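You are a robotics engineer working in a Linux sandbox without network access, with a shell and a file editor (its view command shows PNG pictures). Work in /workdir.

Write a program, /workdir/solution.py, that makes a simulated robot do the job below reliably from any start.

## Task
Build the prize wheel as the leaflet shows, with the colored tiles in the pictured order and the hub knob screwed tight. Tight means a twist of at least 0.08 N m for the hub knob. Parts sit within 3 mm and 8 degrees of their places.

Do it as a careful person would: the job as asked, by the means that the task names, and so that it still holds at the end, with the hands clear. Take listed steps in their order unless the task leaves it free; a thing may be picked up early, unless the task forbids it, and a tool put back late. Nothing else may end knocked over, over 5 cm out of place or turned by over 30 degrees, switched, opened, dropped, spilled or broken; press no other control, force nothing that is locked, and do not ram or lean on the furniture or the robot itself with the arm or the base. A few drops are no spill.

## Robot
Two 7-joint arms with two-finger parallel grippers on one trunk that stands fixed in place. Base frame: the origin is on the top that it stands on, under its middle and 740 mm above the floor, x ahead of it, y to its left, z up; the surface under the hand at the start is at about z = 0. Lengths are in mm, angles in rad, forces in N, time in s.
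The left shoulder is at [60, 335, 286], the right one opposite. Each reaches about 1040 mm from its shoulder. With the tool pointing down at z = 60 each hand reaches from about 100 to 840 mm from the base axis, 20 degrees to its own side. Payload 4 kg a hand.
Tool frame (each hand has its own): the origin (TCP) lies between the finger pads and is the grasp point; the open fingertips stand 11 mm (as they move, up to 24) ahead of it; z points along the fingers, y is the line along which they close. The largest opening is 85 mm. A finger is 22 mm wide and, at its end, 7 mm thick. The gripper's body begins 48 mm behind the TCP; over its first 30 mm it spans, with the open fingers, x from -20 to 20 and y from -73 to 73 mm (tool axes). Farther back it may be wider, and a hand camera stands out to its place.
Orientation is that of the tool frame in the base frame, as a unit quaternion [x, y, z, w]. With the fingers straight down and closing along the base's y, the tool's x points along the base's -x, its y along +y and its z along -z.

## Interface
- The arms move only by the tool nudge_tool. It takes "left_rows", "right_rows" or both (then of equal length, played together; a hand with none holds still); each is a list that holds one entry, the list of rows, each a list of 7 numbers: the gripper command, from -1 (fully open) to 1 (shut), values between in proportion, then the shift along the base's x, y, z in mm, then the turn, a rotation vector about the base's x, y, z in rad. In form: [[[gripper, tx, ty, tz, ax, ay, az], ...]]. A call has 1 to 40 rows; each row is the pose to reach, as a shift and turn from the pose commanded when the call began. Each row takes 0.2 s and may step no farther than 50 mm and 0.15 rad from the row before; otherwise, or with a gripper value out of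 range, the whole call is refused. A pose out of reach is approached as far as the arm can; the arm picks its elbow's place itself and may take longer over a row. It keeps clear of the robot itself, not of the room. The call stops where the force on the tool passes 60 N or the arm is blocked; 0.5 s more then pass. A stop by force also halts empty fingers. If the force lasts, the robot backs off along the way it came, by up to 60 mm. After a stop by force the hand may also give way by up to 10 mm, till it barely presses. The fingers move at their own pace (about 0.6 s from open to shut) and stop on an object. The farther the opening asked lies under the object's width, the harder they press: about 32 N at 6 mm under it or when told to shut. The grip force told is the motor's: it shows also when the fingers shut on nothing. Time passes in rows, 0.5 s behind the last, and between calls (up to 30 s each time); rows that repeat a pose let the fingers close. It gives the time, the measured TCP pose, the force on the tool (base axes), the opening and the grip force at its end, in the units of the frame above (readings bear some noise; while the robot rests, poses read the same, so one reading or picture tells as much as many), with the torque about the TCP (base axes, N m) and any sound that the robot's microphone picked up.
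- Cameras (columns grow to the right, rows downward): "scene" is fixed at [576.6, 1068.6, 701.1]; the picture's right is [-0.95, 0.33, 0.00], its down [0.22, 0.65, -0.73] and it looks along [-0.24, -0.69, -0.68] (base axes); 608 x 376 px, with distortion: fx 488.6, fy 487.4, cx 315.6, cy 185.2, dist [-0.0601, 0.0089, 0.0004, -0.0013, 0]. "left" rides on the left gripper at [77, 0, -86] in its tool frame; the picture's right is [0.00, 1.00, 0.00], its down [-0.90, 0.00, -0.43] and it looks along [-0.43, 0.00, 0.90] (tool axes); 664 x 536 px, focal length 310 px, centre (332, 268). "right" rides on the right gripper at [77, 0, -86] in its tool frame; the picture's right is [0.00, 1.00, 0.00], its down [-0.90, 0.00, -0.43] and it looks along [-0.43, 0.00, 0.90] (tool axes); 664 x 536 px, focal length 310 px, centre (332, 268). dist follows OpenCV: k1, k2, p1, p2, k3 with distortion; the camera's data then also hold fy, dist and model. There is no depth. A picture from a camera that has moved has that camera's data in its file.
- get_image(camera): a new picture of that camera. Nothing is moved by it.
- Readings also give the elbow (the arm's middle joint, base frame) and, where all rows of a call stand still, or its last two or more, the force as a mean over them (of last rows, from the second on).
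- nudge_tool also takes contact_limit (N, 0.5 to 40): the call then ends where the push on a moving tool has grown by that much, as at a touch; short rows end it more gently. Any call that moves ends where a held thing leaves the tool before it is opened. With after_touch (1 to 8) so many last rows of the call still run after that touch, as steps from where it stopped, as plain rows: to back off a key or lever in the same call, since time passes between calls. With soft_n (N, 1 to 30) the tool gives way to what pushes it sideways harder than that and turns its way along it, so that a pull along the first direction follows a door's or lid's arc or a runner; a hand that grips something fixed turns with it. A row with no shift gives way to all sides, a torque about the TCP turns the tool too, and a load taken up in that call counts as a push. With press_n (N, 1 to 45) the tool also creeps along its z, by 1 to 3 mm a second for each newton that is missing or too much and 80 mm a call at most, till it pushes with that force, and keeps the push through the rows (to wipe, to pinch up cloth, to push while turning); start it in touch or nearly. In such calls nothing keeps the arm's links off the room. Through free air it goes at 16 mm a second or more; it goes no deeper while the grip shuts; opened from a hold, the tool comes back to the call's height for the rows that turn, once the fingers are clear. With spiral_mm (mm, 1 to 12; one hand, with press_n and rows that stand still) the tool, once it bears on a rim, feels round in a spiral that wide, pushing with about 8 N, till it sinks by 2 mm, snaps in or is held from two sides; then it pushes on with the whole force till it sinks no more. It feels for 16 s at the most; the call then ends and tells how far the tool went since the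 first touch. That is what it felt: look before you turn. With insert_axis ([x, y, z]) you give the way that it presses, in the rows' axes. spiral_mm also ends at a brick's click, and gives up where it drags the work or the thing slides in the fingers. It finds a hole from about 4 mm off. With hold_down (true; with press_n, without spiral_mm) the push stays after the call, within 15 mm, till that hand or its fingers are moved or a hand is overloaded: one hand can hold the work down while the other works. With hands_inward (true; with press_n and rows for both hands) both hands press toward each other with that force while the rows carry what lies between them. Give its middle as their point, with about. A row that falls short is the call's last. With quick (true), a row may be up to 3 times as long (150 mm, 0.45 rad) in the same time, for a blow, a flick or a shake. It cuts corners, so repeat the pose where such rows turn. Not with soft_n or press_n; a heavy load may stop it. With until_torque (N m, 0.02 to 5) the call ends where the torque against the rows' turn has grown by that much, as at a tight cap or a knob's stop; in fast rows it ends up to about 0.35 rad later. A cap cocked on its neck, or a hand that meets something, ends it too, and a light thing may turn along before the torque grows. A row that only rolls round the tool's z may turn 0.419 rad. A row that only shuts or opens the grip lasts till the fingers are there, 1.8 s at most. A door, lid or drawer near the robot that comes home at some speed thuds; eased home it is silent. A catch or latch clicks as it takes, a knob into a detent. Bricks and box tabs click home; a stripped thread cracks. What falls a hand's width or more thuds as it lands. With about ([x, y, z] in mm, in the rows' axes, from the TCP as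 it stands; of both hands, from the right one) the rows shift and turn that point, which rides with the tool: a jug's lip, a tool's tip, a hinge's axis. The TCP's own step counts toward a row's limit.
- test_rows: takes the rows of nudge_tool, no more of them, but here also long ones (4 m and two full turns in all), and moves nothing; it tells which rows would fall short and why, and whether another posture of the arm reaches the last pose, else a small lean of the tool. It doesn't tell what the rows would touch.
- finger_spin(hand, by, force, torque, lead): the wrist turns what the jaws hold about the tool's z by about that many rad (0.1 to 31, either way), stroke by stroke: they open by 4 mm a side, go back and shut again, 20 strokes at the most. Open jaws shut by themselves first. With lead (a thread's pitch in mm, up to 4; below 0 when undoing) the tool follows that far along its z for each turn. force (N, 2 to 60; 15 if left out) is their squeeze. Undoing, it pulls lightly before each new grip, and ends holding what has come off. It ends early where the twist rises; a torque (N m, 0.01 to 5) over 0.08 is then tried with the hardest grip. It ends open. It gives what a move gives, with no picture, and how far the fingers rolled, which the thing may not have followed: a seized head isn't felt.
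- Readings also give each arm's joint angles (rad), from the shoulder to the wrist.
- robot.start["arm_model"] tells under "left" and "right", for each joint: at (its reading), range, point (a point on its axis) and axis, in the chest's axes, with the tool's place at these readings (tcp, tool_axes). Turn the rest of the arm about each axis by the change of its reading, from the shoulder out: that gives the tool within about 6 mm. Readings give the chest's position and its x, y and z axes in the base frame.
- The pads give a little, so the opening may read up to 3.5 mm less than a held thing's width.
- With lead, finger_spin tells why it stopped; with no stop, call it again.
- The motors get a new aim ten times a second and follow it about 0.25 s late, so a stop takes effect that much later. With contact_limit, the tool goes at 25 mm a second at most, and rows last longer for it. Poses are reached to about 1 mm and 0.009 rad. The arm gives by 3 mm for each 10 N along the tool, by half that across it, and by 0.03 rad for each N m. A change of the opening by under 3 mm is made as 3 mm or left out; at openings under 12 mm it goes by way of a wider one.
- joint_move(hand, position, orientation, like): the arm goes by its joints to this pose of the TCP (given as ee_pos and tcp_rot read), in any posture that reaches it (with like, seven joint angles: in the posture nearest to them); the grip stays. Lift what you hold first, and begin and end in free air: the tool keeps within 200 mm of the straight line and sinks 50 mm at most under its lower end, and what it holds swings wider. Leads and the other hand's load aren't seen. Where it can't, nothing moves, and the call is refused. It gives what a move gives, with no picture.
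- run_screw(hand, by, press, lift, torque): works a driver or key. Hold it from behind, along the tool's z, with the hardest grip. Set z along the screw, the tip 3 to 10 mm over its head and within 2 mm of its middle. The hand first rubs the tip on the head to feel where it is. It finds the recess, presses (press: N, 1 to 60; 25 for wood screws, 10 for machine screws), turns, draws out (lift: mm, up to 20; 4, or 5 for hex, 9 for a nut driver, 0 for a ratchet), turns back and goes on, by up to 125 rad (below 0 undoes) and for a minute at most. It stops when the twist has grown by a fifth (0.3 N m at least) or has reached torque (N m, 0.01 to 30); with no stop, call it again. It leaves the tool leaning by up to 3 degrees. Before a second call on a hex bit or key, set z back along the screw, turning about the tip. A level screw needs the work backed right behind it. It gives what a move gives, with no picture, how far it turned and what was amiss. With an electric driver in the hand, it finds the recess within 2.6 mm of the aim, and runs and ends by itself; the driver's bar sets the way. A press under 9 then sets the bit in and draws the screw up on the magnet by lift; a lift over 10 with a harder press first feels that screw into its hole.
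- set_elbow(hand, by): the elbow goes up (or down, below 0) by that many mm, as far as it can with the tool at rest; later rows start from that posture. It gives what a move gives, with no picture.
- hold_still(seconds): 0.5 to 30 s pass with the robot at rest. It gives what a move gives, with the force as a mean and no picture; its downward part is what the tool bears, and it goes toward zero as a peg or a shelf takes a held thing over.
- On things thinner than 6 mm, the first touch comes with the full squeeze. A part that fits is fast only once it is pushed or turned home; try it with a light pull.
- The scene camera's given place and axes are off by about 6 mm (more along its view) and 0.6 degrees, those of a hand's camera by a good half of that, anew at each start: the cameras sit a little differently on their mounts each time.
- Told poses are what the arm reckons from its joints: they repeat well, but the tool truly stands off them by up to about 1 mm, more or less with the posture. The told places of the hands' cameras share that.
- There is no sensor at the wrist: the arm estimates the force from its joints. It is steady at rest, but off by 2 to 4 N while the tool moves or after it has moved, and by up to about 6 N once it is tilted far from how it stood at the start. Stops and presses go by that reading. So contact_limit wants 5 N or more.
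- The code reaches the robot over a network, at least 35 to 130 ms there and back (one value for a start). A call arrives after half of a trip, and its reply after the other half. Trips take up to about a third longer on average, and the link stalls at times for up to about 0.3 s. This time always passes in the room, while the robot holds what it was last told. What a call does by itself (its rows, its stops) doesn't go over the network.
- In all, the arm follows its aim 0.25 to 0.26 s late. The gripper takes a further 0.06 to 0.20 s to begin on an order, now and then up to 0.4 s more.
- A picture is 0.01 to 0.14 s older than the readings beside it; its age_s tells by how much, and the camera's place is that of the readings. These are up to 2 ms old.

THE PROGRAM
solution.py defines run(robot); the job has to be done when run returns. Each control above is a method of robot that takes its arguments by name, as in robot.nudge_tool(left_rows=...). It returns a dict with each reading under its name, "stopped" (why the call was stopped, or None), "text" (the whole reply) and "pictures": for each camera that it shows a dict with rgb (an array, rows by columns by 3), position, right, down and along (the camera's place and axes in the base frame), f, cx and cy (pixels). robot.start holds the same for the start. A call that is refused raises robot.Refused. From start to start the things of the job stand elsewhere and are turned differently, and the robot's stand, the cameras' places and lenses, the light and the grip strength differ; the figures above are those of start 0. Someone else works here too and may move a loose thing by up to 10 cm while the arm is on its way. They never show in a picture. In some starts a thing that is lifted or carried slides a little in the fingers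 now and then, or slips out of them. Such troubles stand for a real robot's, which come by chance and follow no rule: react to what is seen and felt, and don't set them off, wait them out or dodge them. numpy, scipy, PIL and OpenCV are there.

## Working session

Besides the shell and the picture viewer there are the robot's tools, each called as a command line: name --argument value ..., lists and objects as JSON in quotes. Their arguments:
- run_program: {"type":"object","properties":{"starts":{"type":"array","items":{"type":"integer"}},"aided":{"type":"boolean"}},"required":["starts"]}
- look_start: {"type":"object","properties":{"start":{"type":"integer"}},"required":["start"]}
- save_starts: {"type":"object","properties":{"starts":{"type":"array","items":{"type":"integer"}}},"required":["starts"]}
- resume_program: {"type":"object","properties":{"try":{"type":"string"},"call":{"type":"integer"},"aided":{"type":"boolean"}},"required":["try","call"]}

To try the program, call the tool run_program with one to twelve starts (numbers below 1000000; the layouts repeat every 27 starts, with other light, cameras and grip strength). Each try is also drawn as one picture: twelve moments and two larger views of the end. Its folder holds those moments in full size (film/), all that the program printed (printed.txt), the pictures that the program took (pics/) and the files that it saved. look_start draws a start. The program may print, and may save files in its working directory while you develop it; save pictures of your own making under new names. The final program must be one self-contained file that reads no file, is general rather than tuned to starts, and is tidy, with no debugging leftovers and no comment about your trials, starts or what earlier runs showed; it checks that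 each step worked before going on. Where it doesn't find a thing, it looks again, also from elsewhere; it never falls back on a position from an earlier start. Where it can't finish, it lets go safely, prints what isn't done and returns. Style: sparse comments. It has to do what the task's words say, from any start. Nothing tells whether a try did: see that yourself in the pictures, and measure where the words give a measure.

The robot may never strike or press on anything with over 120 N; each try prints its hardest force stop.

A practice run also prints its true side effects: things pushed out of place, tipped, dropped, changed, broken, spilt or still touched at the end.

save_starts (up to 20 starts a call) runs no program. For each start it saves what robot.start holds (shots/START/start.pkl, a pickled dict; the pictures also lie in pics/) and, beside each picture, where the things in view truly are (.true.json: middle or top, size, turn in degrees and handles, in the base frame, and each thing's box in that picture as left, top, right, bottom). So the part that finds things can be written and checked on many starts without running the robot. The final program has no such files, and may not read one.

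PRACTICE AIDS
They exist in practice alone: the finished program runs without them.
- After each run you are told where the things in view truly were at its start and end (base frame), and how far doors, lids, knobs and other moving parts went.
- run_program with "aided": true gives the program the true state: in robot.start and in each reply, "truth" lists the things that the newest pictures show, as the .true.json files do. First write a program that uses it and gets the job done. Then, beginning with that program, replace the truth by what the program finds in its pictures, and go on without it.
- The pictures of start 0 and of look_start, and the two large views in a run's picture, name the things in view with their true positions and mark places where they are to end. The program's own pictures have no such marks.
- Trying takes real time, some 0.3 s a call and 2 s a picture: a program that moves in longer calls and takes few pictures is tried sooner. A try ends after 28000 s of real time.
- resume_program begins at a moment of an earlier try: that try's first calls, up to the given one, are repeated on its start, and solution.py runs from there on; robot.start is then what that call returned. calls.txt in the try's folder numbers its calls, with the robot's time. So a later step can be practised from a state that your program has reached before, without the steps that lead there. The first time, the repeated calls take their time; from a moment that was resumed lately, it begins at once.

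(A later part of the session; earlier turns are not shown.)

```bash
cd /workdir; mkdir -p dev; cat > dev/base.py <<'E'
import numpy as np, cv2, pickle, os, json
from scipy.spatial.transform import Rotation as Rot
np.set_printoptions(precision=2, suppress=True, linewidth=160)
CAM_P=np.array([77.,0,-86]); 
CAM_R=np.array([[0,1,0],[-0.9029,0,-0.4298],[-0.4298,0,0.9029]]).T
def down(yaw):
    return Rot.from_euler('z',yaw).as_matrix()@np.diag([-1.,1,-1])
class Arm:
    def __init__(s,robot,hand):
        s.robot=robot; s.hand=hand; s.r=robot.start; s.g=-1; s.n=0
    @property
    def p(s): return np.array(s.r[s.hand+'_ee_pos'],float)
    @property
    def R(s): return Rot.from_quat(s.r[s.hand+'_tcp_rot']).as_matrix()
    def rows(s,rows,**k):
        s.r=s.robot.nudge_tool(**{s.hand+'_rows':[[[float(x) for x in r] for r in rows]]},**k)
        if s.r['stopped']: print('STOP',s.r['stopped'])
        return s.r
    def go(s,p=None,R=None,g=None,step=40,**k):
        if g is not None: s.g=g
        d=np.zeros(3) if p is None else np.array(p,float)-s.p
        w=np.zeros(3) if R is None else Rot.from_matrix(R@s.R.T).as_rotvec()
        n=int(max(np.ceil(np.linalg.norm(d)/step),np.ceil(np.linalg.norm(w)/0.14),1))
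        return s.rows([[s.g,*(d*i/n),*(w*i/n)] for i in range(1,n+1)],**k)
    def cam_to(s,c,along,up):
        z=np.array(along,float); z/=np.linalg.norm(z)
        y=-np.array(up,float); y-=z*(y@z); y/=np.linalg.norm(y)
        Rc=np.array([np.cross(y,z),y,z]).T
        R=Rc@CAM_R.T
        return np.array(c)-R@CAM_P,R
    def snap(s,name,cam=None):
        cam=cam or s.hand
        r=s.robot.get_image(camera=cam)
        pic=r['pictures'][cam]
        pickle.dump((pic,{k:v for k,v in r.items() if k!='pictures'}),open(name+'.pkl','wb'))
        cv2.imwrite(name+'.png',pic['rgb'][:,:,::-1])
        return pic
E
cat > dev/e1.py <<'E'
def run(robot):
    a=Arm(robot,'left')
    b=Arm(robot,'right')
    b.go([300,-300,350])
    print(b.r['text']); print(b.r.keys(), b.r['pictures'].keys())
    u=np.array([-0.77,-0.64,0]); n0=np.array([-0.64,0.77,0])
    t=np.radians(33)
    up=-n0*np.sin(t)+np.array([0,0,np.cos(t)]); n=n0*np.cos(t)+np.array([0,0,np.sin(t)])
    o=np.array([550,240,0.])
    k=0
    for du,dv,d in [(0,150,330),(-140,190,200),(-45,190,200),(45,190,200),(140,190,200),(140,130,200),(45,130,200),(-45,130,200),(-140,130,200)]:
        c=o+u*du+up*dv+n*d+up*20
        p,R=a.cam_to(c,-n-0.3*up,up)
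        print(p)
        a.go(p,R)
        print(a.p, a.r['left_joint angles'])
        a.snap(f'leaf{k}'); k+=1
E
cat dev/base.py dev/e1.py > solution.py
```

```text
(no output)
```

run_program --starts '[0]' --aided true

```text
start 0: the program ran to its end; ended at 19 s after 19 calls; force stops 0; side effects: none; picture: runs/004_start0/film.png
truly, at the start (base frame, mm): prize wheel foot middle [359.0, 322.0, 36.0], turned -147.0 degrees; ball bearing middle [427.0, 662.0, 19.0], turned -135.0 degrees; wooden wheel middle [587.0, 496.0, 16.0], turned -135.0 degrees; prize tile middle [274.0, 154.0, 7.0], turned -134.0 degrees; brass peg middle [470.0, 647.0, 27.0], turned -135.0 degrees; prize tile middle [144.0, 273.0, 7.0], turned -152.0 degrees; brass peg middle [442.0, 619.0, 27.0], turned -135.0 degrees; prize tile middle [103.0, 104.0, 7.0], turned -122.0 degrees; brass peg middle [414.0, 590.0, 27.0], turned -135.0 degrees; prize tile middle [187.0, 53.0, 7.0], turned -113.0 degrees; brass peg middle [385.0, 562.0, 27.0], turned -135.0 degrees; prize tile middle [193.0, 186.0, 7.0], turned -147.0 degrees; brass peg middle [357.0, 534.0, 27.0], turned -135.0 degrees; prize tile middle [28.0, 210.0, 7.0], turned -120.0 degrees; brass peg middle [329.0, 506.0, 27.0], turned -135.0 degrees; nylon washer middle [391.0, 627.0, 17.0], turned -135.0 degrees
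truly, at the end (base frame, mm): prize wheel foot middle [359.0, 322.0, 36.0], turned -147.0 degrees; ball bearing middle [427.0, 662.0, 19.0], turned -135.0 degrees; wooden wheel middle [587.0, 496.0, 16.0], turned -135.0 degrees; prize tile middle [274.0, 154.0, 7.0], turned -134.0 degrees; brass peg middle [470.0, 647.0, 27.0], turned -135.0 degrees; prize tile middle [144.0, 273.0, 7.0], turned -152.0 degrees; brass peg middle [442.0, 619.0, 27.0], turned -135.0 degrees; prize tile middle [103.0, 104.0, 7.0], turned -122.0 degrees; brass peg middle [414.0, 590.0, 27.0], turned -135.0 degrees; prize tile middle [187.0, 53.0, 7.0], turned -113.0 degrees; brass peg middle [385.0, 562.0, 27.0], turned -135.0 degrees; prize tile middle [193.0, 186.0, 7.0], turned -147.0 degrees; brass peg middle [357.0, 534.0, 27.0], turned -135.0 degrees; prize tile middle [28.0, 210.0, 7.0], turned -120.0 degrees; brass peg middle [329.0, 506.0, 27.0], turned -135.0 degrees; nylon washer middle [391.0, 627.0, 17.0], turned -135.0 degrees
time: 3.4
left_ee_pos: [382.6, 497.1, 324.4]
left_tcp_rot: [0.0, 1.0, 0.0, 0.0]
left_ft_force: [-0.5, 0.1, 0.2]
left_torque: [-0.03, -0.05, 0.0]
left_finger_gap: 85.3
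left_gripper_force: 0.0
left_joint angles: [0.002, 0.138, 0.562, 1.672, -0.075, 1.353, -2.567]
left_elbow: [120.9, 336.0, 702.1]
right_ee_pos: [300.5, -299.1, 349.7]
right_tcp_rot: [0.0, 1.0, 0.0, 0.0]
right_ft_force: [0.5, 0.6, 1.0]
right_torque: [0.02, -0.07, -0.3]
right_finger_gap: 85.3
right_gripper_force: 0.1
right_joint angles: [0.476, -0.182, 0.283, 1.876, 0.051, 1.44, 2.936]
right_elbow: [-3.1, -369.1, 700.0]
right joints allow a turn about the tool's z of: [6.283, -0.175]
chest position: [-0.1, -0.2, 285.9]
chest axes: [[1.0, 0.0, 0.0], [0.0, 1.0, 0.0], [0.0, 0.0, 1.0]]
dict_keys(['stopped', 'text', 'time', 'left_ee_pos', 'left_tcp_rot', 'left_ft_force', 'left_torque', 'left_finger_gap', 'left_gripper_force', 'left_joint angles', 'left_elbow', 'right_ee_pos', 'right_tcp_rot', 'right_ft_force', 'right_torque', 'right_finger_gap', 'right_gripper_force', 'right_joint angles', 'right_elbow', "right joints allow a turn about the tool's z of", 'chest position', 'chest axes', 'truth', 'pictures']) dict_keys([])
[462.08 345.77 216.81]
[440.1 383.7 241.9] [0.005, 0.841, 1.299, 1.946, -1.15, 2.049, -3.058]
[653.6  334.65 179.56]
[441.2 383.3 240.7] [0.005, 0.841, 1.297, 1.951, -1.157, 2.046, -3.061]
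[580.45 273.85 179.56]
[443.3 381.  238.4] [0.007, 0.848, 1.292, 1.958, -1.168, 2.046, -3.068]
[511.15 216.25 179.56]
[445.1 372.6 234.8] [0.021, 0.862, 1.3, 1.995, -1.192, 2.051, -3.061]
[438.   155.45 179.56]
[441.9 336.2 223.6] [0.098, 0.887, 1.337, 2.138, -1.244, 2.051, -3.058]
[417.09 180.61 129.24]
[425.5 237.1 163.6] [-0.052, 0.78, 0.74, 2.531, -1.546, 1.6, -3.004]
[490.24 241.41 129.24]
[490.6 240.9 129.6] [-0.408, 0.834, 0.094, 2.405, -1.815, 1.241, -3.06]
[559.54 299.01 129.24]
[559.5 298.6 128.5] [-1.299, 1.538, -1.384, 2.098, -1.777, -0.258, -2.855]
[632.69 359.81 129.24]
[632.6 359.9 129.3] [-1.251, 1.73, -1.616, 1.768, -2.044, -0.616, -2.456]
```

View /workdir/runs/004_start0/film.png

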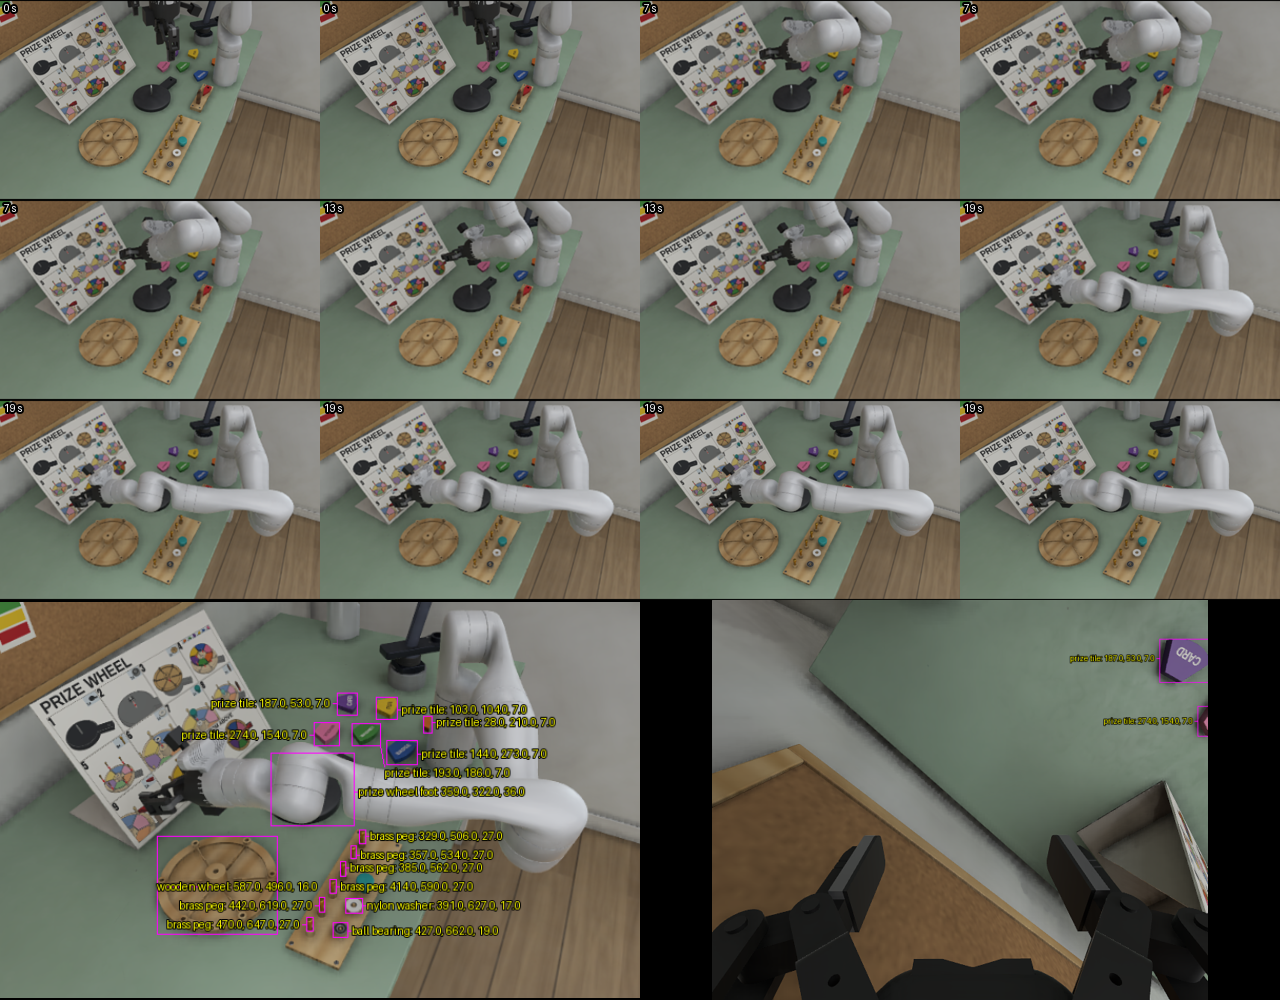

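```bash
cd /workdir; ls runs/004_start0 runs/004_start0/*/; cat runs/004_start0/calls.txt | cut -c1-200 | head -8; python3 -c "
import cv2,numpy as np
ims=[cv2.imread(f'runs/004_start0/leaf{k}.png') for k in (0,4,5,6,7,8)]
cv2.imwrite('v/a.png',np.vstack([np.hstack(ims[:3]),np.hstack(ims[3:])]))"
```

```text
runs/004_start0:
calls.txt
film
film.png
leaf0.pkl
leaf0.png
leaf1.pkl
leaf1.png
leaf2.pkl
leaf2.png
leaf3.pkl
leaf3.png
leaf4.pkl
leaf4.png
leaf5.pkl
leaf5.png
leaf6.pkl
leaf6.png
leaf7.pkl
leaf7.png
leaf8.pkl
leaf8.png
pics
printed.txt
solution.py

runs/004_start0/film/:
00_0s.png
01_0s.png
02_7s.png
03_7s.png
04_7s.png
05_13s.png
06_13s.png
07_19s.png
08_19s.png
09_19s.png
10_19s.png
11_19s.png

runs/004_start0/pics/:
000_left.json
000_left.png
000_right.json
000_right.png
000_scene.json
000_scene.png
004_left.json
004_left.png
006_left.json
006_left.png
008_left.json
008_left.png
010_left.json
010_left.png
012_left.json
012_left.png
015_left.json
015_left.png
017_left.json
017_left.png
019_left.json
019_left.png
022_left.json
022_left.png
1 3.4 s nudge_tool
2 6.8 s nudge_tool
3 6.9 s get_image
4 7.7 s nudge_tool
5 7.8 s get_image
6 8.7 s nudge_tool
7 8.8 s get_image
8 9.7 s nudge_tool
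```

View /workdir/v/a.png

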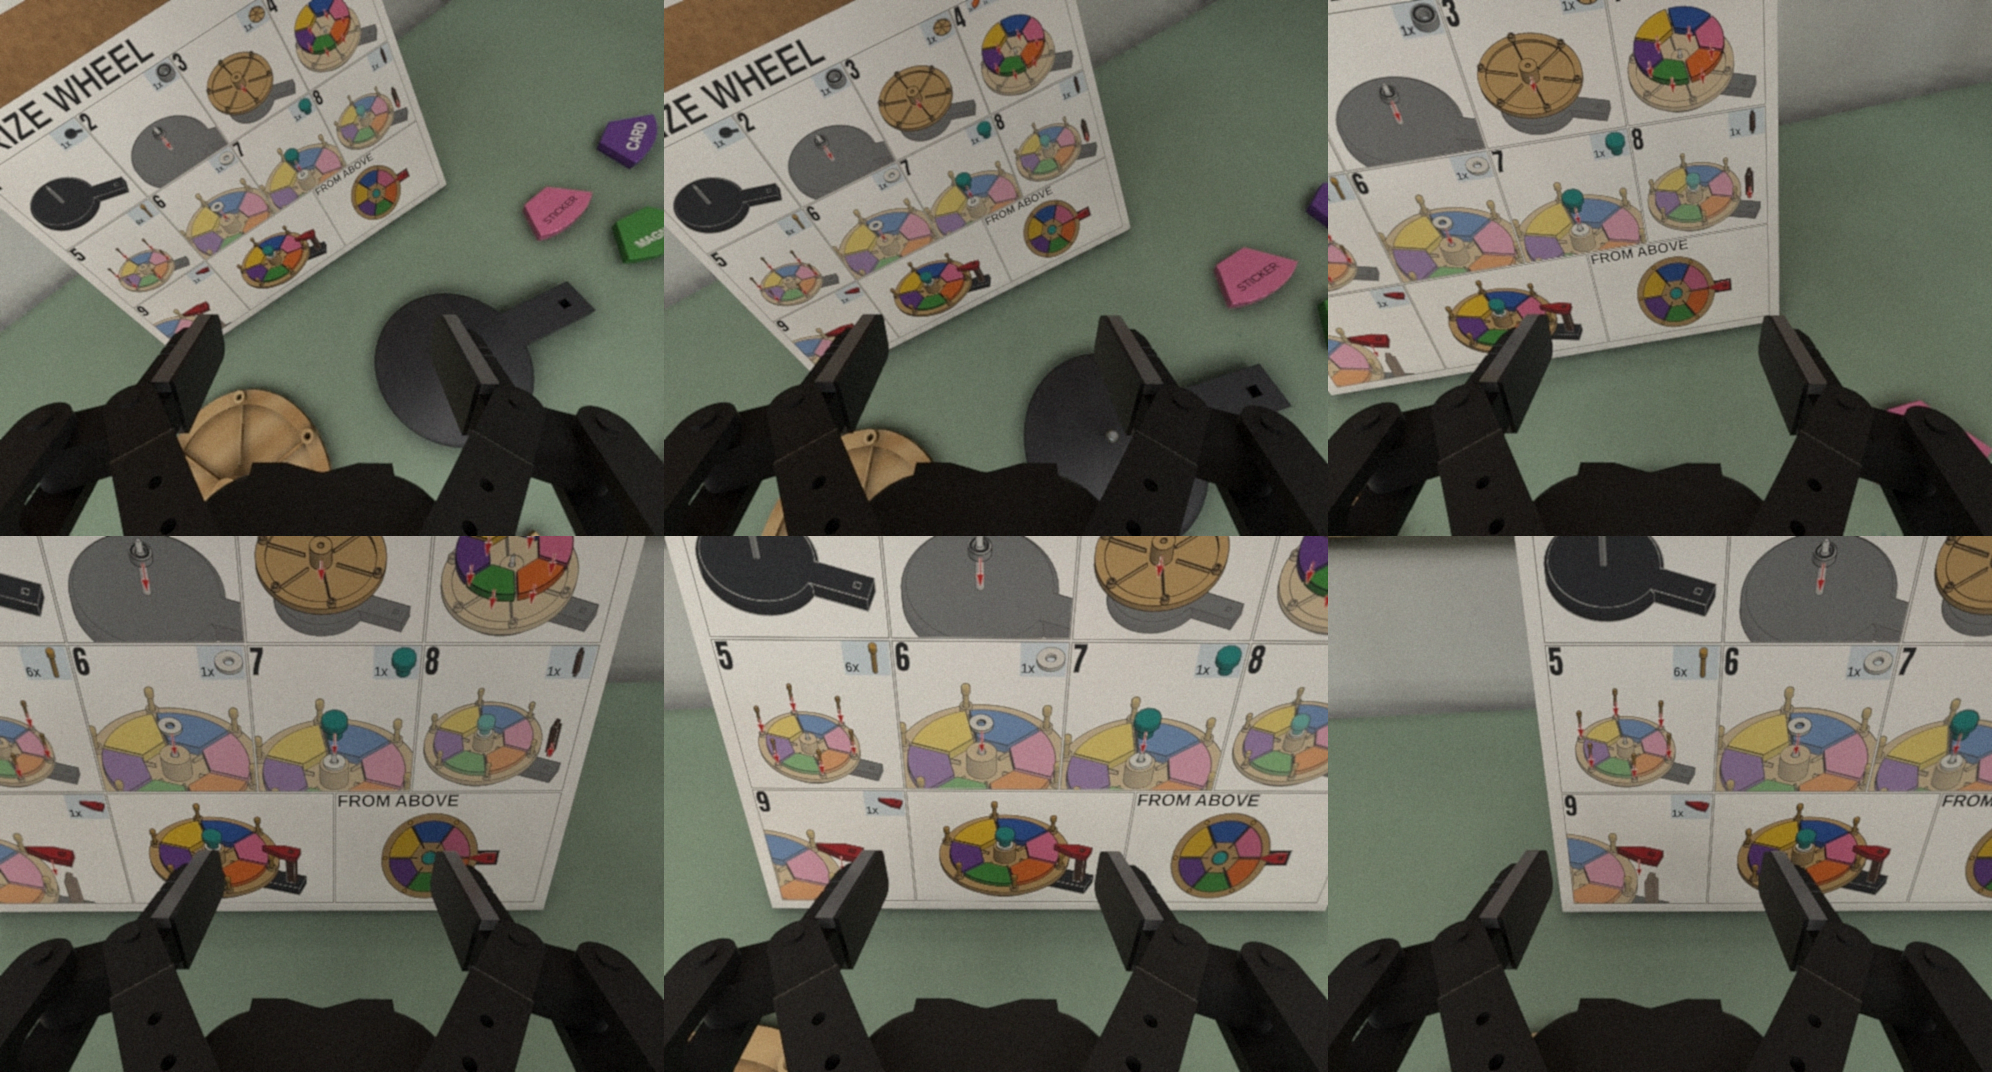

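```bash
cd /workdir; cat > dev/e1.py <<'E'
def run(robot):
    a=Arm(robot,'left')
    b=Arm(robot,'right')
    b.go([300,-300,350])
    def view(name,tgt,yaw,h,back=0):
        R=down(np.radians(yaw))
        p=np.array([tgt[0],tgt[1],h])+R[:,0]*back
        a.go(p,R)
        print(name,p,a.p,a.r['left_joint angles'])
        a.snap(name)
    view('w0',(587,496),0,120)
    view('w1',(587,496),0,70)
    view('w2',(587,496),45,70,-40)
    view('r0',(420,640),45,90)
    view('r1',(420,640),45,60,0)
    view('r2',(365,590),45,65,0)
    view('r3',(390,625),100,65,0)
    view('r4',(390,625),135,65,0)
    a.go([390,500,200],down(0))
    view('f0',(388,341),0,130)
    view('f1',(388,341),45,100)
    view('f2',(310,290),45,100)
    view('p0',(270,440),0,140)
    view('p1',(270,470),45,125)
    a.go([300,300,200],down(0))
    view('t0',(274,154),0,100)
    view('t1',(274,154),0,45)
    view('t2',(274,154),-45,45)
E
cat dev/base.py dev/e1.py > solution.py
python3 -c "
import cv2,numpy as np
a=cv2.imread('runs/004_start0/leaf6.png')[90:380,:620]
b=cv2.imread('runs/004_start0/leaf7.png')[90:380,:620]
cv2.imwrite('v/a.png',cv2.resize(np.vstack([a,b]),None,fx=2.4,fy=2.4,interpolation=cv2.INTER_CUBIC))"
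```

```text
(no output)
```

run_program --starts '[0]'

```text
start 0: the program ran to its end; ended at 37 s after 35 calls; force stops 0; side effects: none; picture: runs/005_start0/film.png
truly, at the start (base frame, mm): prize wheel foot middle [359.0, 322.0, 36.0], turned -147.0 degrees; ball bearing middle [427.0, 662.0, 19.0], turned -135.0 degrees; wooden wheel middle [587.0, 496.0, 16.0], turned -135.0 degrees; prize tile middle [274.0, 154.0, 7.0], turned -134.0 degrees; brass peg middle [470.0, 647.0, 27.0], turned -135.0 degrees; prize tile middle [144.0, 273.0, 7.0], turned -152.0 degrees; brass peg middle [442.0, 619.0, 27.0], turned -135.0 degrees; prize tile middle [103.0, 104.0, 7.0], turned -122.0 degrees; brass peg middle [414.0, 590.0, 27.0], turned -135.0 degrees; prize tile middle [187.0, 53.0, 7.0], turned -113.0 degrees; brass peg middle [385.0, 562.0, 27.0], turned -135.0 degrees; prize tile middle [193.0, 186.0, 7.0], turned -147.0 degrees; brass peg middle [357.0, 534.0, 27.0], turned -135.0 degrees; prize tile middle [28.0, 210.0, 7.0], turned -120.0 degrees; brass peg middle [329.0, 506.0, 27.0], turned -135.0 degrees; nylon washer middle [391.0, 627.0, 17.0], turned -135.0 degrees
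truly, at the end (base frame, mm): prize wheel foot middle [359.0, 322.0, 36.0], turned -147.0 degrees; ball bearing middle [427.0, 662.0, 19.0], turned -135.0 degrees; wooden wheel middle [587.0, 496.0, 16.0], turned -135.0 degrees; prize tile middle [274.0, 154.0, 7.0], turned -134.0 degrees; brass peg middle [470.0, 647.0, 27.0], turned -135.0 degrees; prize tile middle [144.0, 273.0, 7.0], turned -152.0 degrees; brass peg middle [442.0, 619.0, 27.0], turned -135.0 degrees; prize tile middle [103.0, 104.0, 7.0], turned -122.0 degrees; brass peg middle [414.0, 590.0, 27.0], turned -135.0 degrees; prize tile middle [187.0, 53.0, 7.0], turned -113.0 degrees; brass peg middle [385.0, 562.0, 27.0], turned -135.0 degrees; prize tile middle [193.0, 186.0, 7.0], turned -147.0 degrees; brass peg middle [357.0, 534.0, 27.0], turned -135.0 degrees; prize tile middle [28.0, 210.0, 7.0], turned -120.0 degrees; brass peg middle [329.0, 506.0, 27.0], turned -135.0 degrees; nylon washer middle [391.0, 627.0, 17.0], turned -135.0 degrees
w0 [587. 496. 120.] [587.  495.9 120. ] [-0.052, 0.773, 0.461, 1.391, -0.361, 1.063, -2.564]
w1 [587. 496.  70.] [586.8 496.1  69.2] [-0.065, 0.843, 0.44, 1.438, -0.401, 0.951, -2.532]
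w2 [615.28 524.28  70.  ] [615.7 524.2  71.4] [0.093, 1.03, 0.92, 1.295, -0.826, 1.201, -3.053]
r0 [420. 640.  90.] [418.9 639.9  89.4] [-0.145, 0.812, 0.942, 1.742, -0.771, 1.004, -2.539]
r1 [420. 640.  60.] [420.1 640.4  60. ] [-0.164, 0.864, 0.906, 1.756, -0.82, 0.951, -2.52]
r2 [365. 590.  65.] [365.7 589.3  65.4] [-0.089, 0.74, 0.923, 2.014, -0.829, 0.815, -2.419]
r3 [390. 625.  65.] [390.2 625.7  64.6] [0.054, 1.309, 1.627, 1.878, -1.306, 1.539, -3.06]
r4 [390. 625.  65.] [389.1 625.9  64.6] [-0.03, 1.677, 2.037, 1.88, -1.534, 2.044, -3.06]
f0 [388. 341. 130.] [388.3 340.3 130.5] [0.883, 1.201, 1.899, 2.175, -1.08, 1.614, -1.775]
f1 [388. 341. 100.] [388.2 341.4  99.5] [0.84, 1.368, 1.937, 2.217, -1.185, 1.728, -2.487]
f2 [310. 290. 100.] [309.6 289.4 100.4] [1.054, 1.346, 2.072, 2.44, -1.045, 1.705, -2.442]
p0 [270. 440. 140.] [270.2 441.4 140.5] [0.658, 0.754, 1.831, 2.414, -0.82, 1.134, -1.447]
p1 [270. 470. 125.] [270.  469.9 125. ] [0.468, 0.949, 1.85, 2.395, -0.939, 1.288, -2.009]
t0 [274. 154. 100.] [274.  154.3  99.4] [1.597, 1.302, 1.97, 2.368, -1.098, 1.646, -2.297]
t1 [274. 154.  45.] [274.4 154.4  45.1] [1.567, 1.421, 1.836, 2.424, -1.271, 1.634, -2.255]
t2 [274. 154.  45.] [273.9 153.6  45.1] [1.585, 1.349, 1.778, 2.433, -1.278, 1.538, -1.494]
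```

View /workdir/v/a.png

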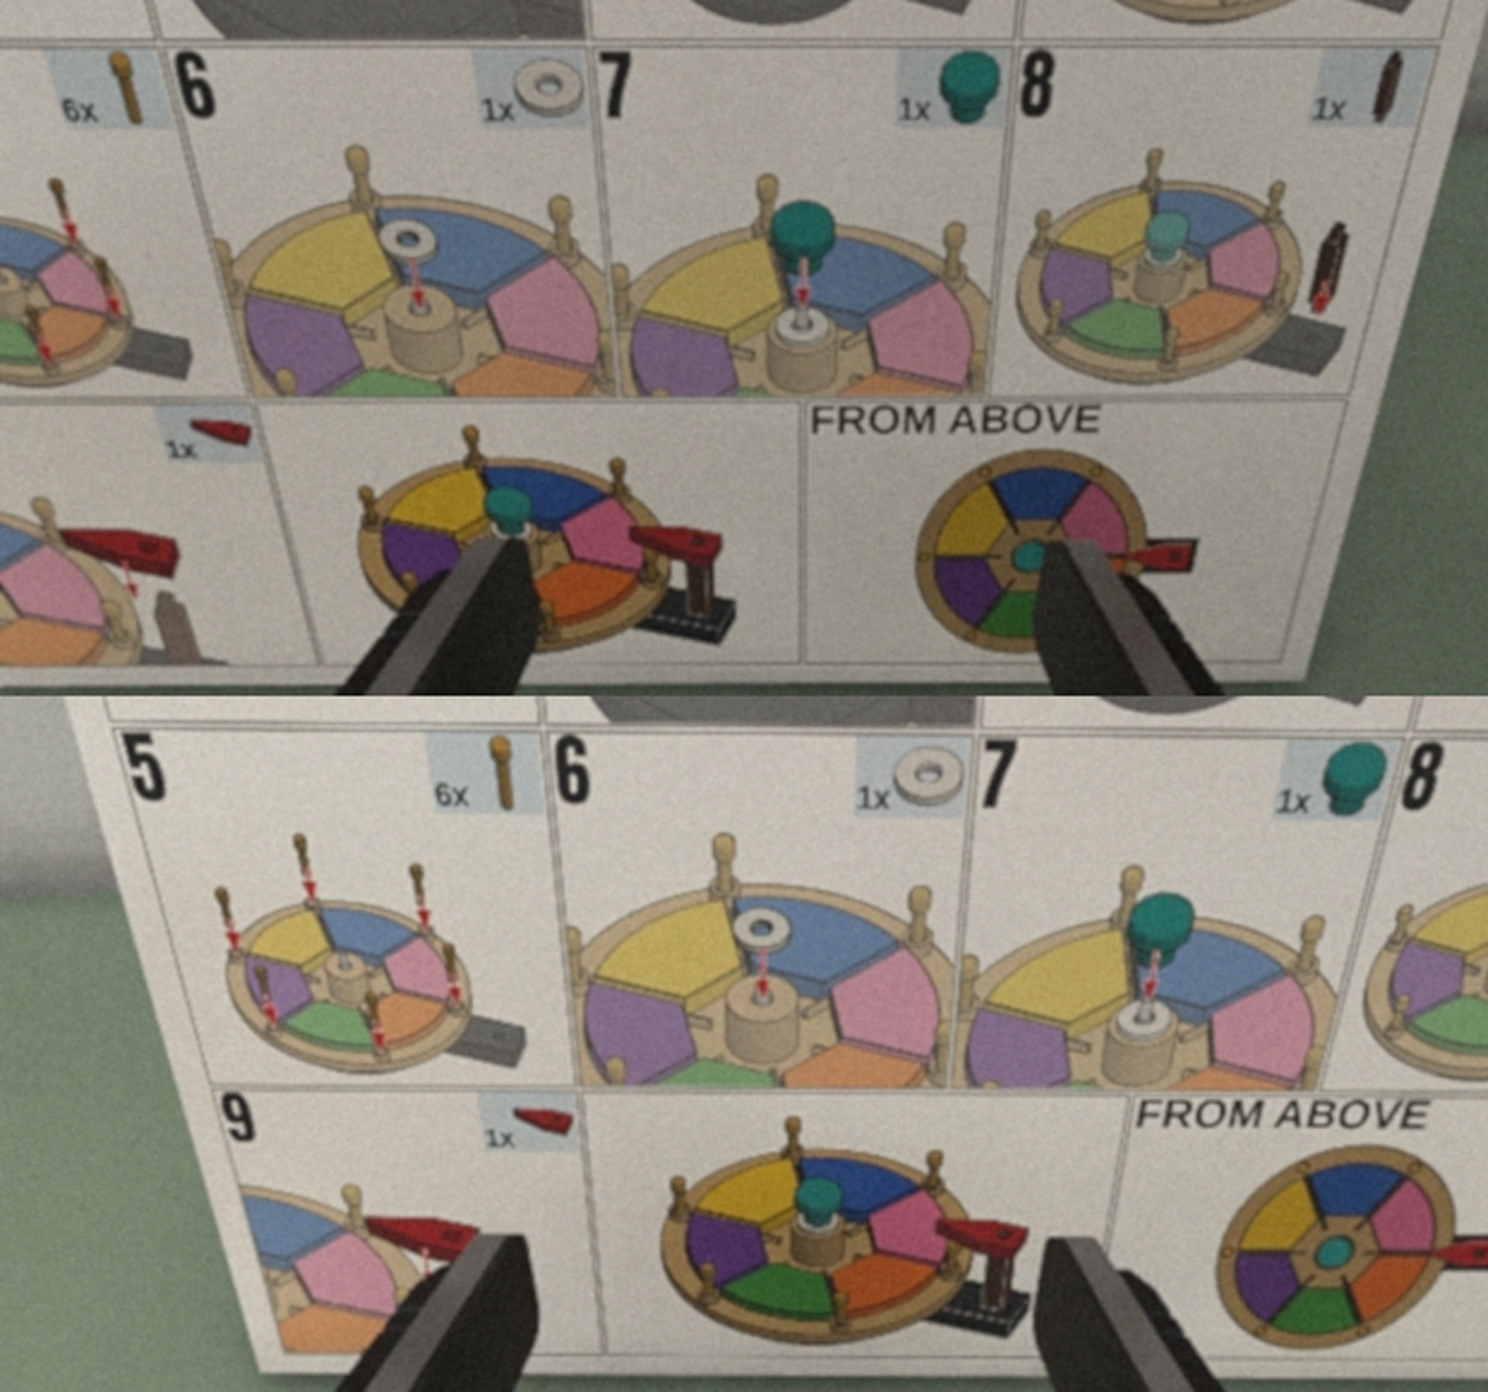

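```bash
cd /workdir; cat > grid.py <<'E'
import cv2,numpy as np,sys
def grid(files,out,cols=3,crop=None,scale=1,gain=1.0):
    ims=[]
    for f in files:
        im=cv2.imread(f) if isinstance(f,str) else f
        if crop: im=im[crop[1]:crop[3],crop[0]:crop[2]]
        if gain!=1: im=(255*(im/255.)**(1/gain)).astype(np.uint8)
        if scale!=1: im=cv2.resize(im,None,fx=scale,fy=scale,interpolation=cv2.INTER_CUBIC if scale>1 else cv2.INTER_AREA)
        im=im.copy()
        if isinstance(f,str): cv2.putText(im,f.split('/')[-1][:-4],(3,16),0,0.55,(255,255,0),1)
        ims.append(im)
    h=max(i.shape[0] for i in ims); w=max(i.shape[1] for i in ims)
    ims=[np.pad(i,((0,h-i.shape[0]),(0,w-i.shape[1]),(0,0))) for i in ims]
    while len(ims)%cols: ims.append(np.zeros_like(ims[0]))
    cv2.imwrite(out,np.vstack([np.hstack(ims[i:i+cols]) for i in range(0,len(ims),cols)]))
E
python3 -c "
from grid import grid
d='runs/005_start0/'
grid([d+n+'.png' for n in 'w0 w1 w2 r0 r1 r2'.split()],'v/a.png',gain=1.3)
grid([d+n+'.png' for n in 'f1 f2 p0 p1 t1 t2'.split()],'v/b.png',gain=1.3)
"
```

```text
(no output)
```

View /workdir/v/a.png

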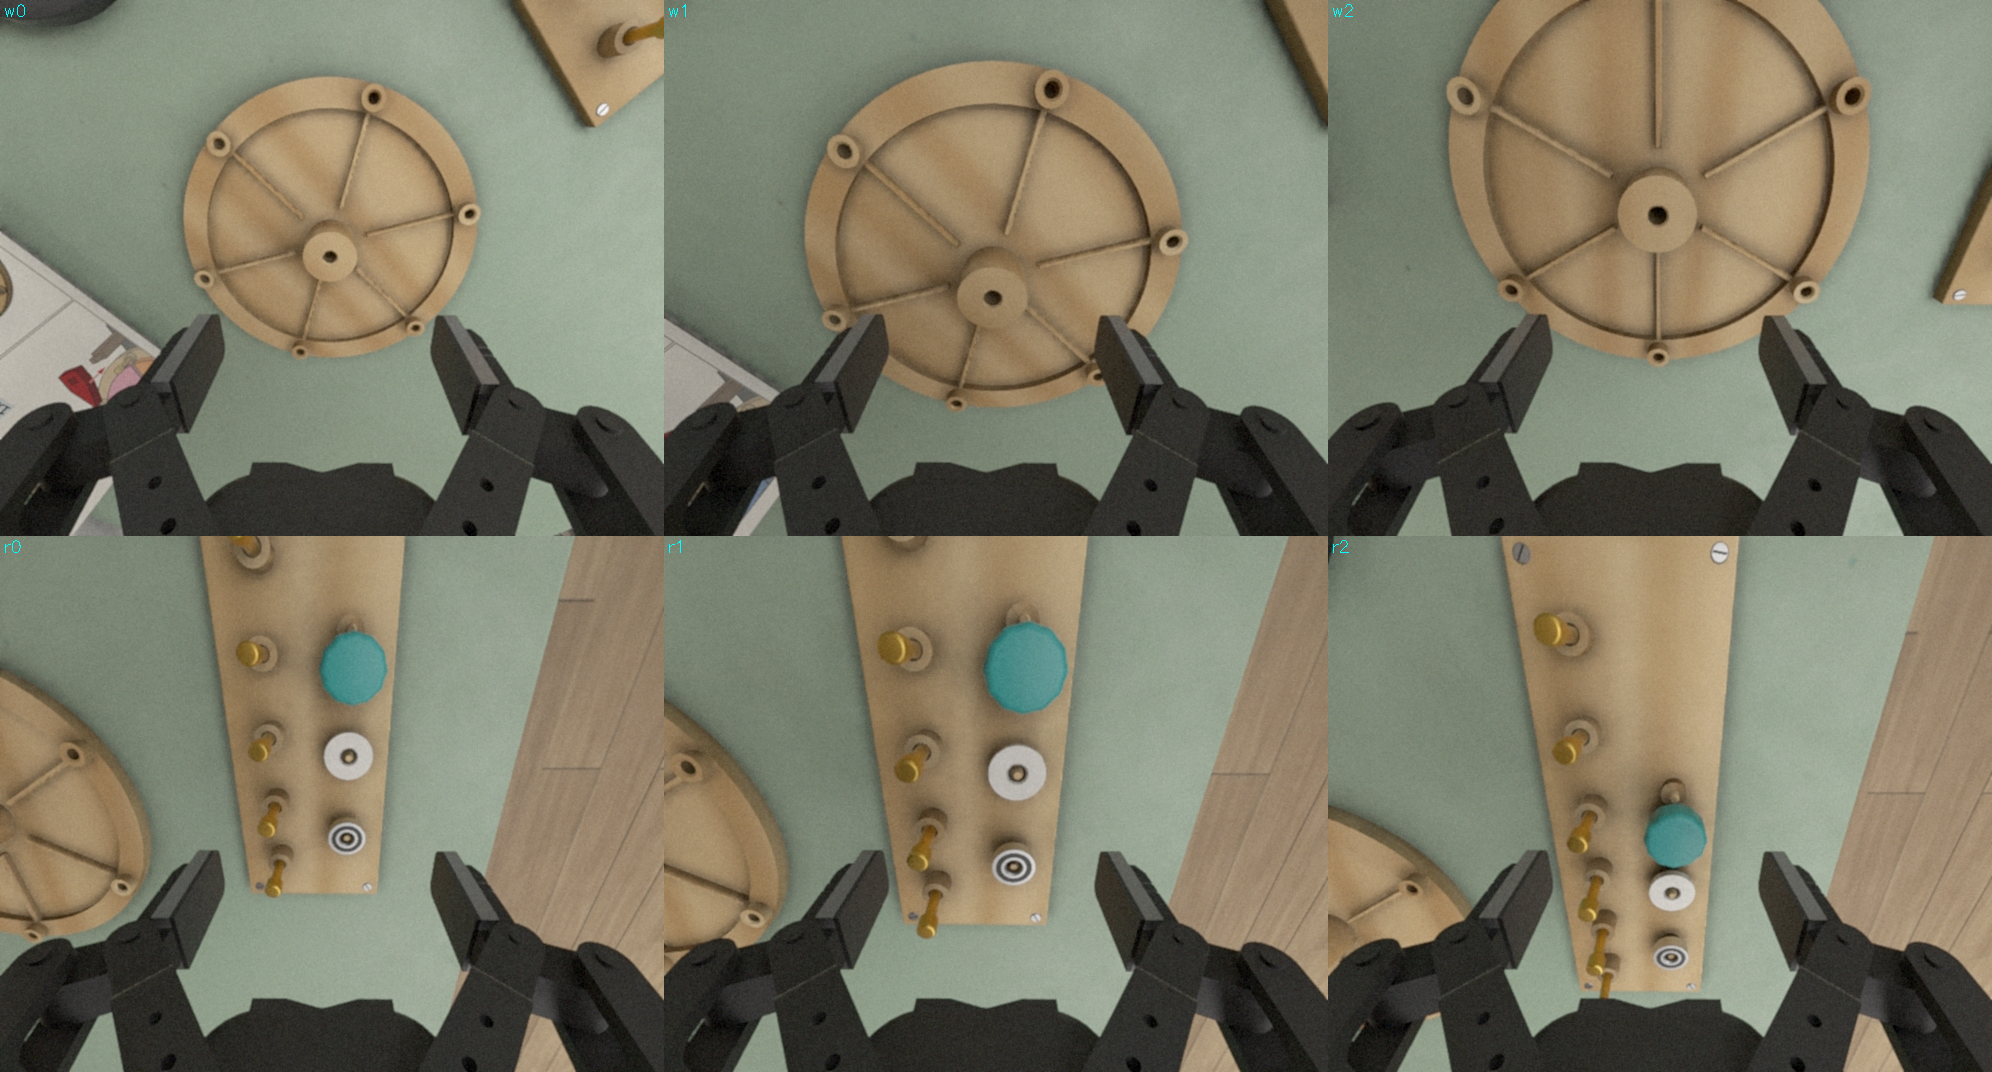

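View /workdir/v/b.png

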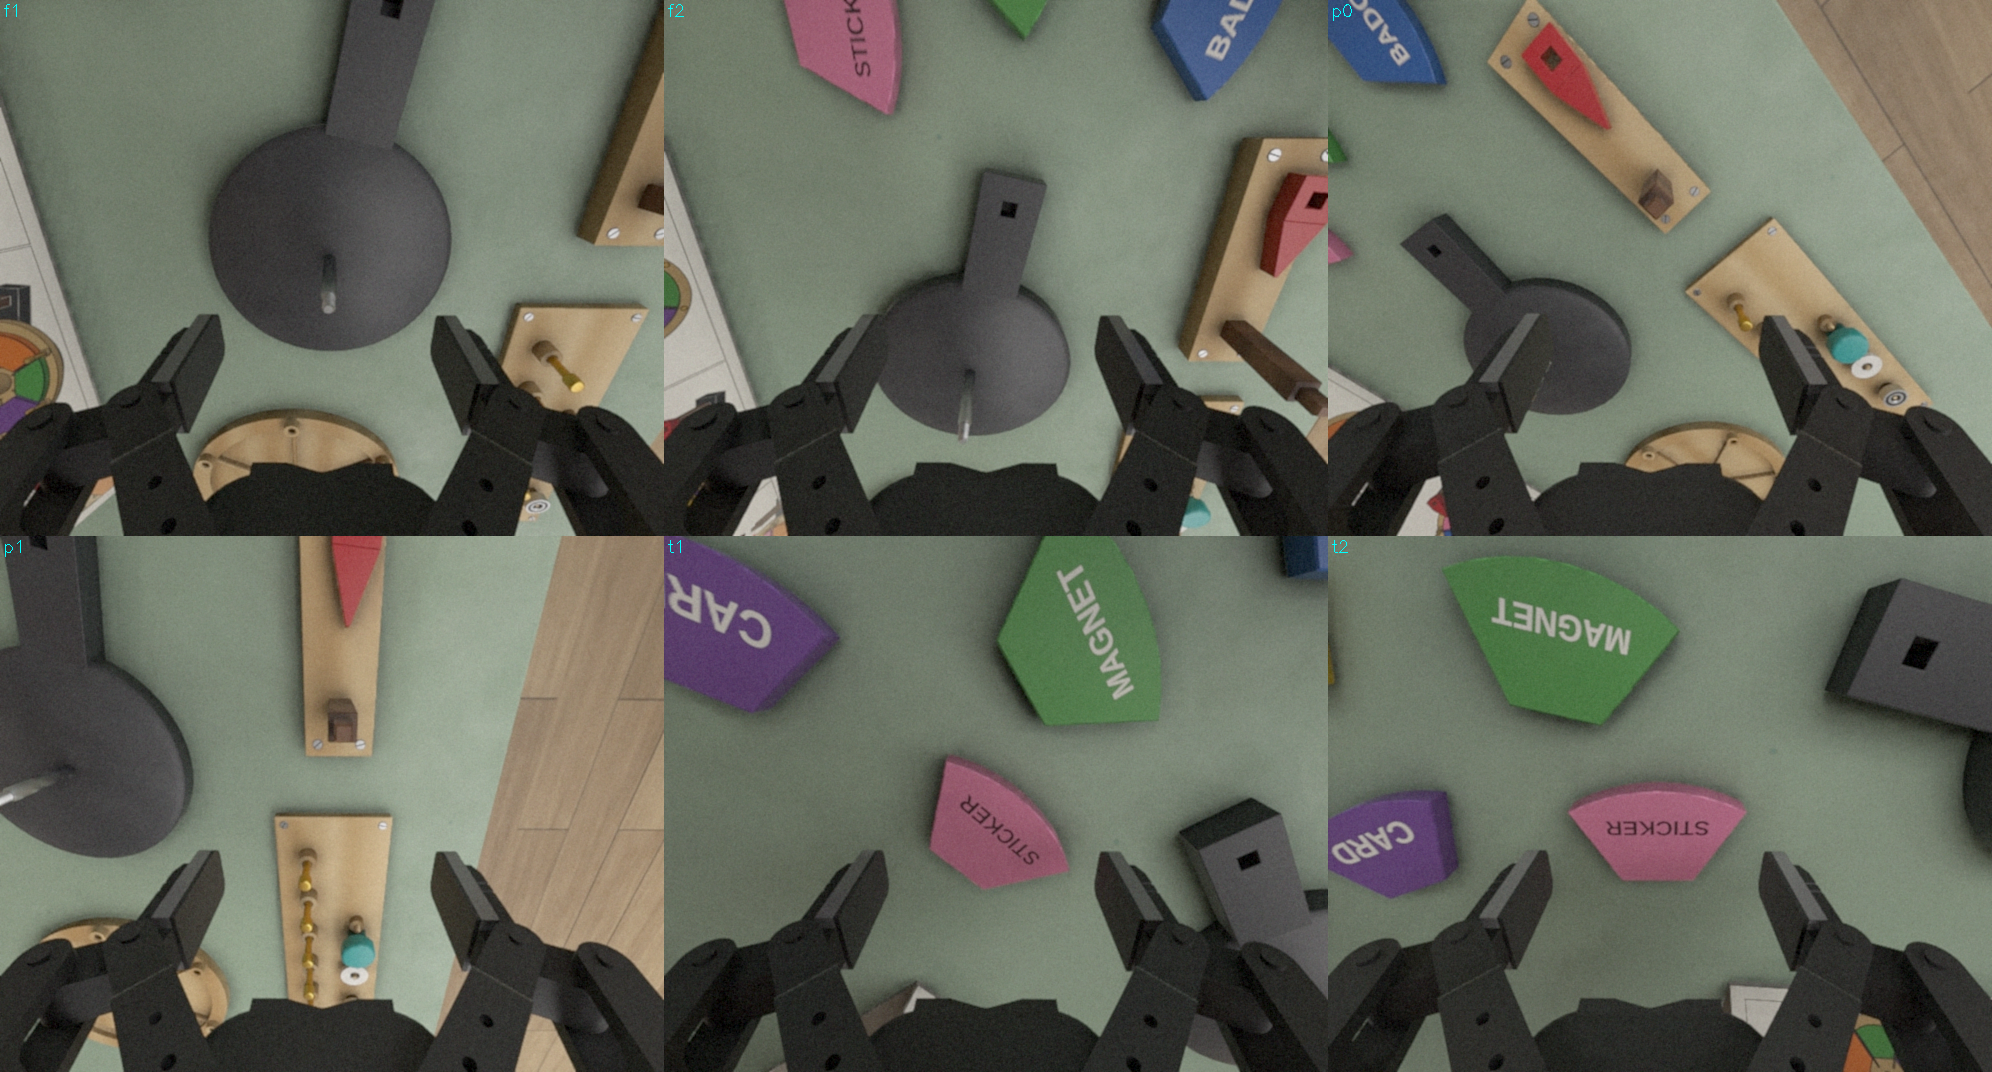

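```bash
cd /workdir; cat > geo.py <<'E'
import numpy as np,pickle,cv2
np.set_printoptions(precision=2, suppress=True, linewidth=160)
def load(s): return pickle.load(open(f'/workdir/shots/{s}/start.pkl','rb'))
def lp(f): return pickle.load(open(f+'.pkl','rb'))[0]
def Rc(p): return np.array([p['right'],p['down'],p['along']],float).T
def proj(p,X):
    X=np.asarray(X,float); q=(X-p['position'])@Rc(p)
    x=q[...,:2]/q[...,2:]
    if 'dist' in p:
        k1,k2,p1,p2,k3=p['dist']; r2=(x**2).sum(-1,keepdims=True); x=x*(1+k1*r2+k2*r2*r2)
    return x*[p['f'],p.get('fy',p['f'])]+[p['cx'],p['cy']]
def ray(p,uv):
    uv=np.asarray(uv,float); x=(uv-[p['cx'],p['cy']])/p['f']
    d=np.concatenate([x,np.ones_like(x[...,:1])],-1)@Rc(p).T
    return d/np.linalg.norm(d,axis=-1,keepdims=True)
def onz(p,uv,z):
    d=ray(p,uv); return p['position']+d*((z-p['position'][2])/d[...,2:])
def tri(obs):
    A=np.zeros((3,3));b=np.zeros(3)
    for p,uv in obs:
        d=ray(p,uv);M=np.eye(3)-np.outer(d,d);A+=M;b+=M@p['position']
    return np.linalg.solve(A,b)
def ortho(p,c,yaw,w,h,z,s):
    ca,sa=np.cos(yaw),np.sin(yaw)
    u,v=np.meshgrid((np.arange(int(w*s))/s-w/2),(h/2-np.arange(int(h*s))/s))
    X=np.stack([c[0]+ca*u-sa*v,c[1]+sa*u+ca*v,np.full_like(u,z)],-1)
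    uv=proj(p,X).astype(np.float32)
    return cv2.remap(p['rgb'][:,:,::-1],uv[...,0],uv[...,1],cv2.INTER_CUBIC)
E
python3 -c "
from geo import *
from grid import grid
ims=[]
for s in range(27):
    d=load(s); R=s in(1,9,10,19,23)
    c=(690,-305) if R else (380,615); yaw=np.radians(135 if R else -135)
    a=ortho(d['pictures']['right' if R else 'left'],c,yaw,240,110,15,1.6)
    if R: a=np.vstack([a[:88],ortho(d['pictures']['scene'],c,yaw,240,110,15,1.6)[88:]])*0+ortho(d['pictures']['scene'],c,yaw,240,110,15,1.6)
    cv2.putText(a,str(s),(3,18),0,0.7,(0,0,255),2); ims.append(a)
grid(ims,'v/a.png',cols=5,gain=1.2)
"
```

```text
(no output)
```

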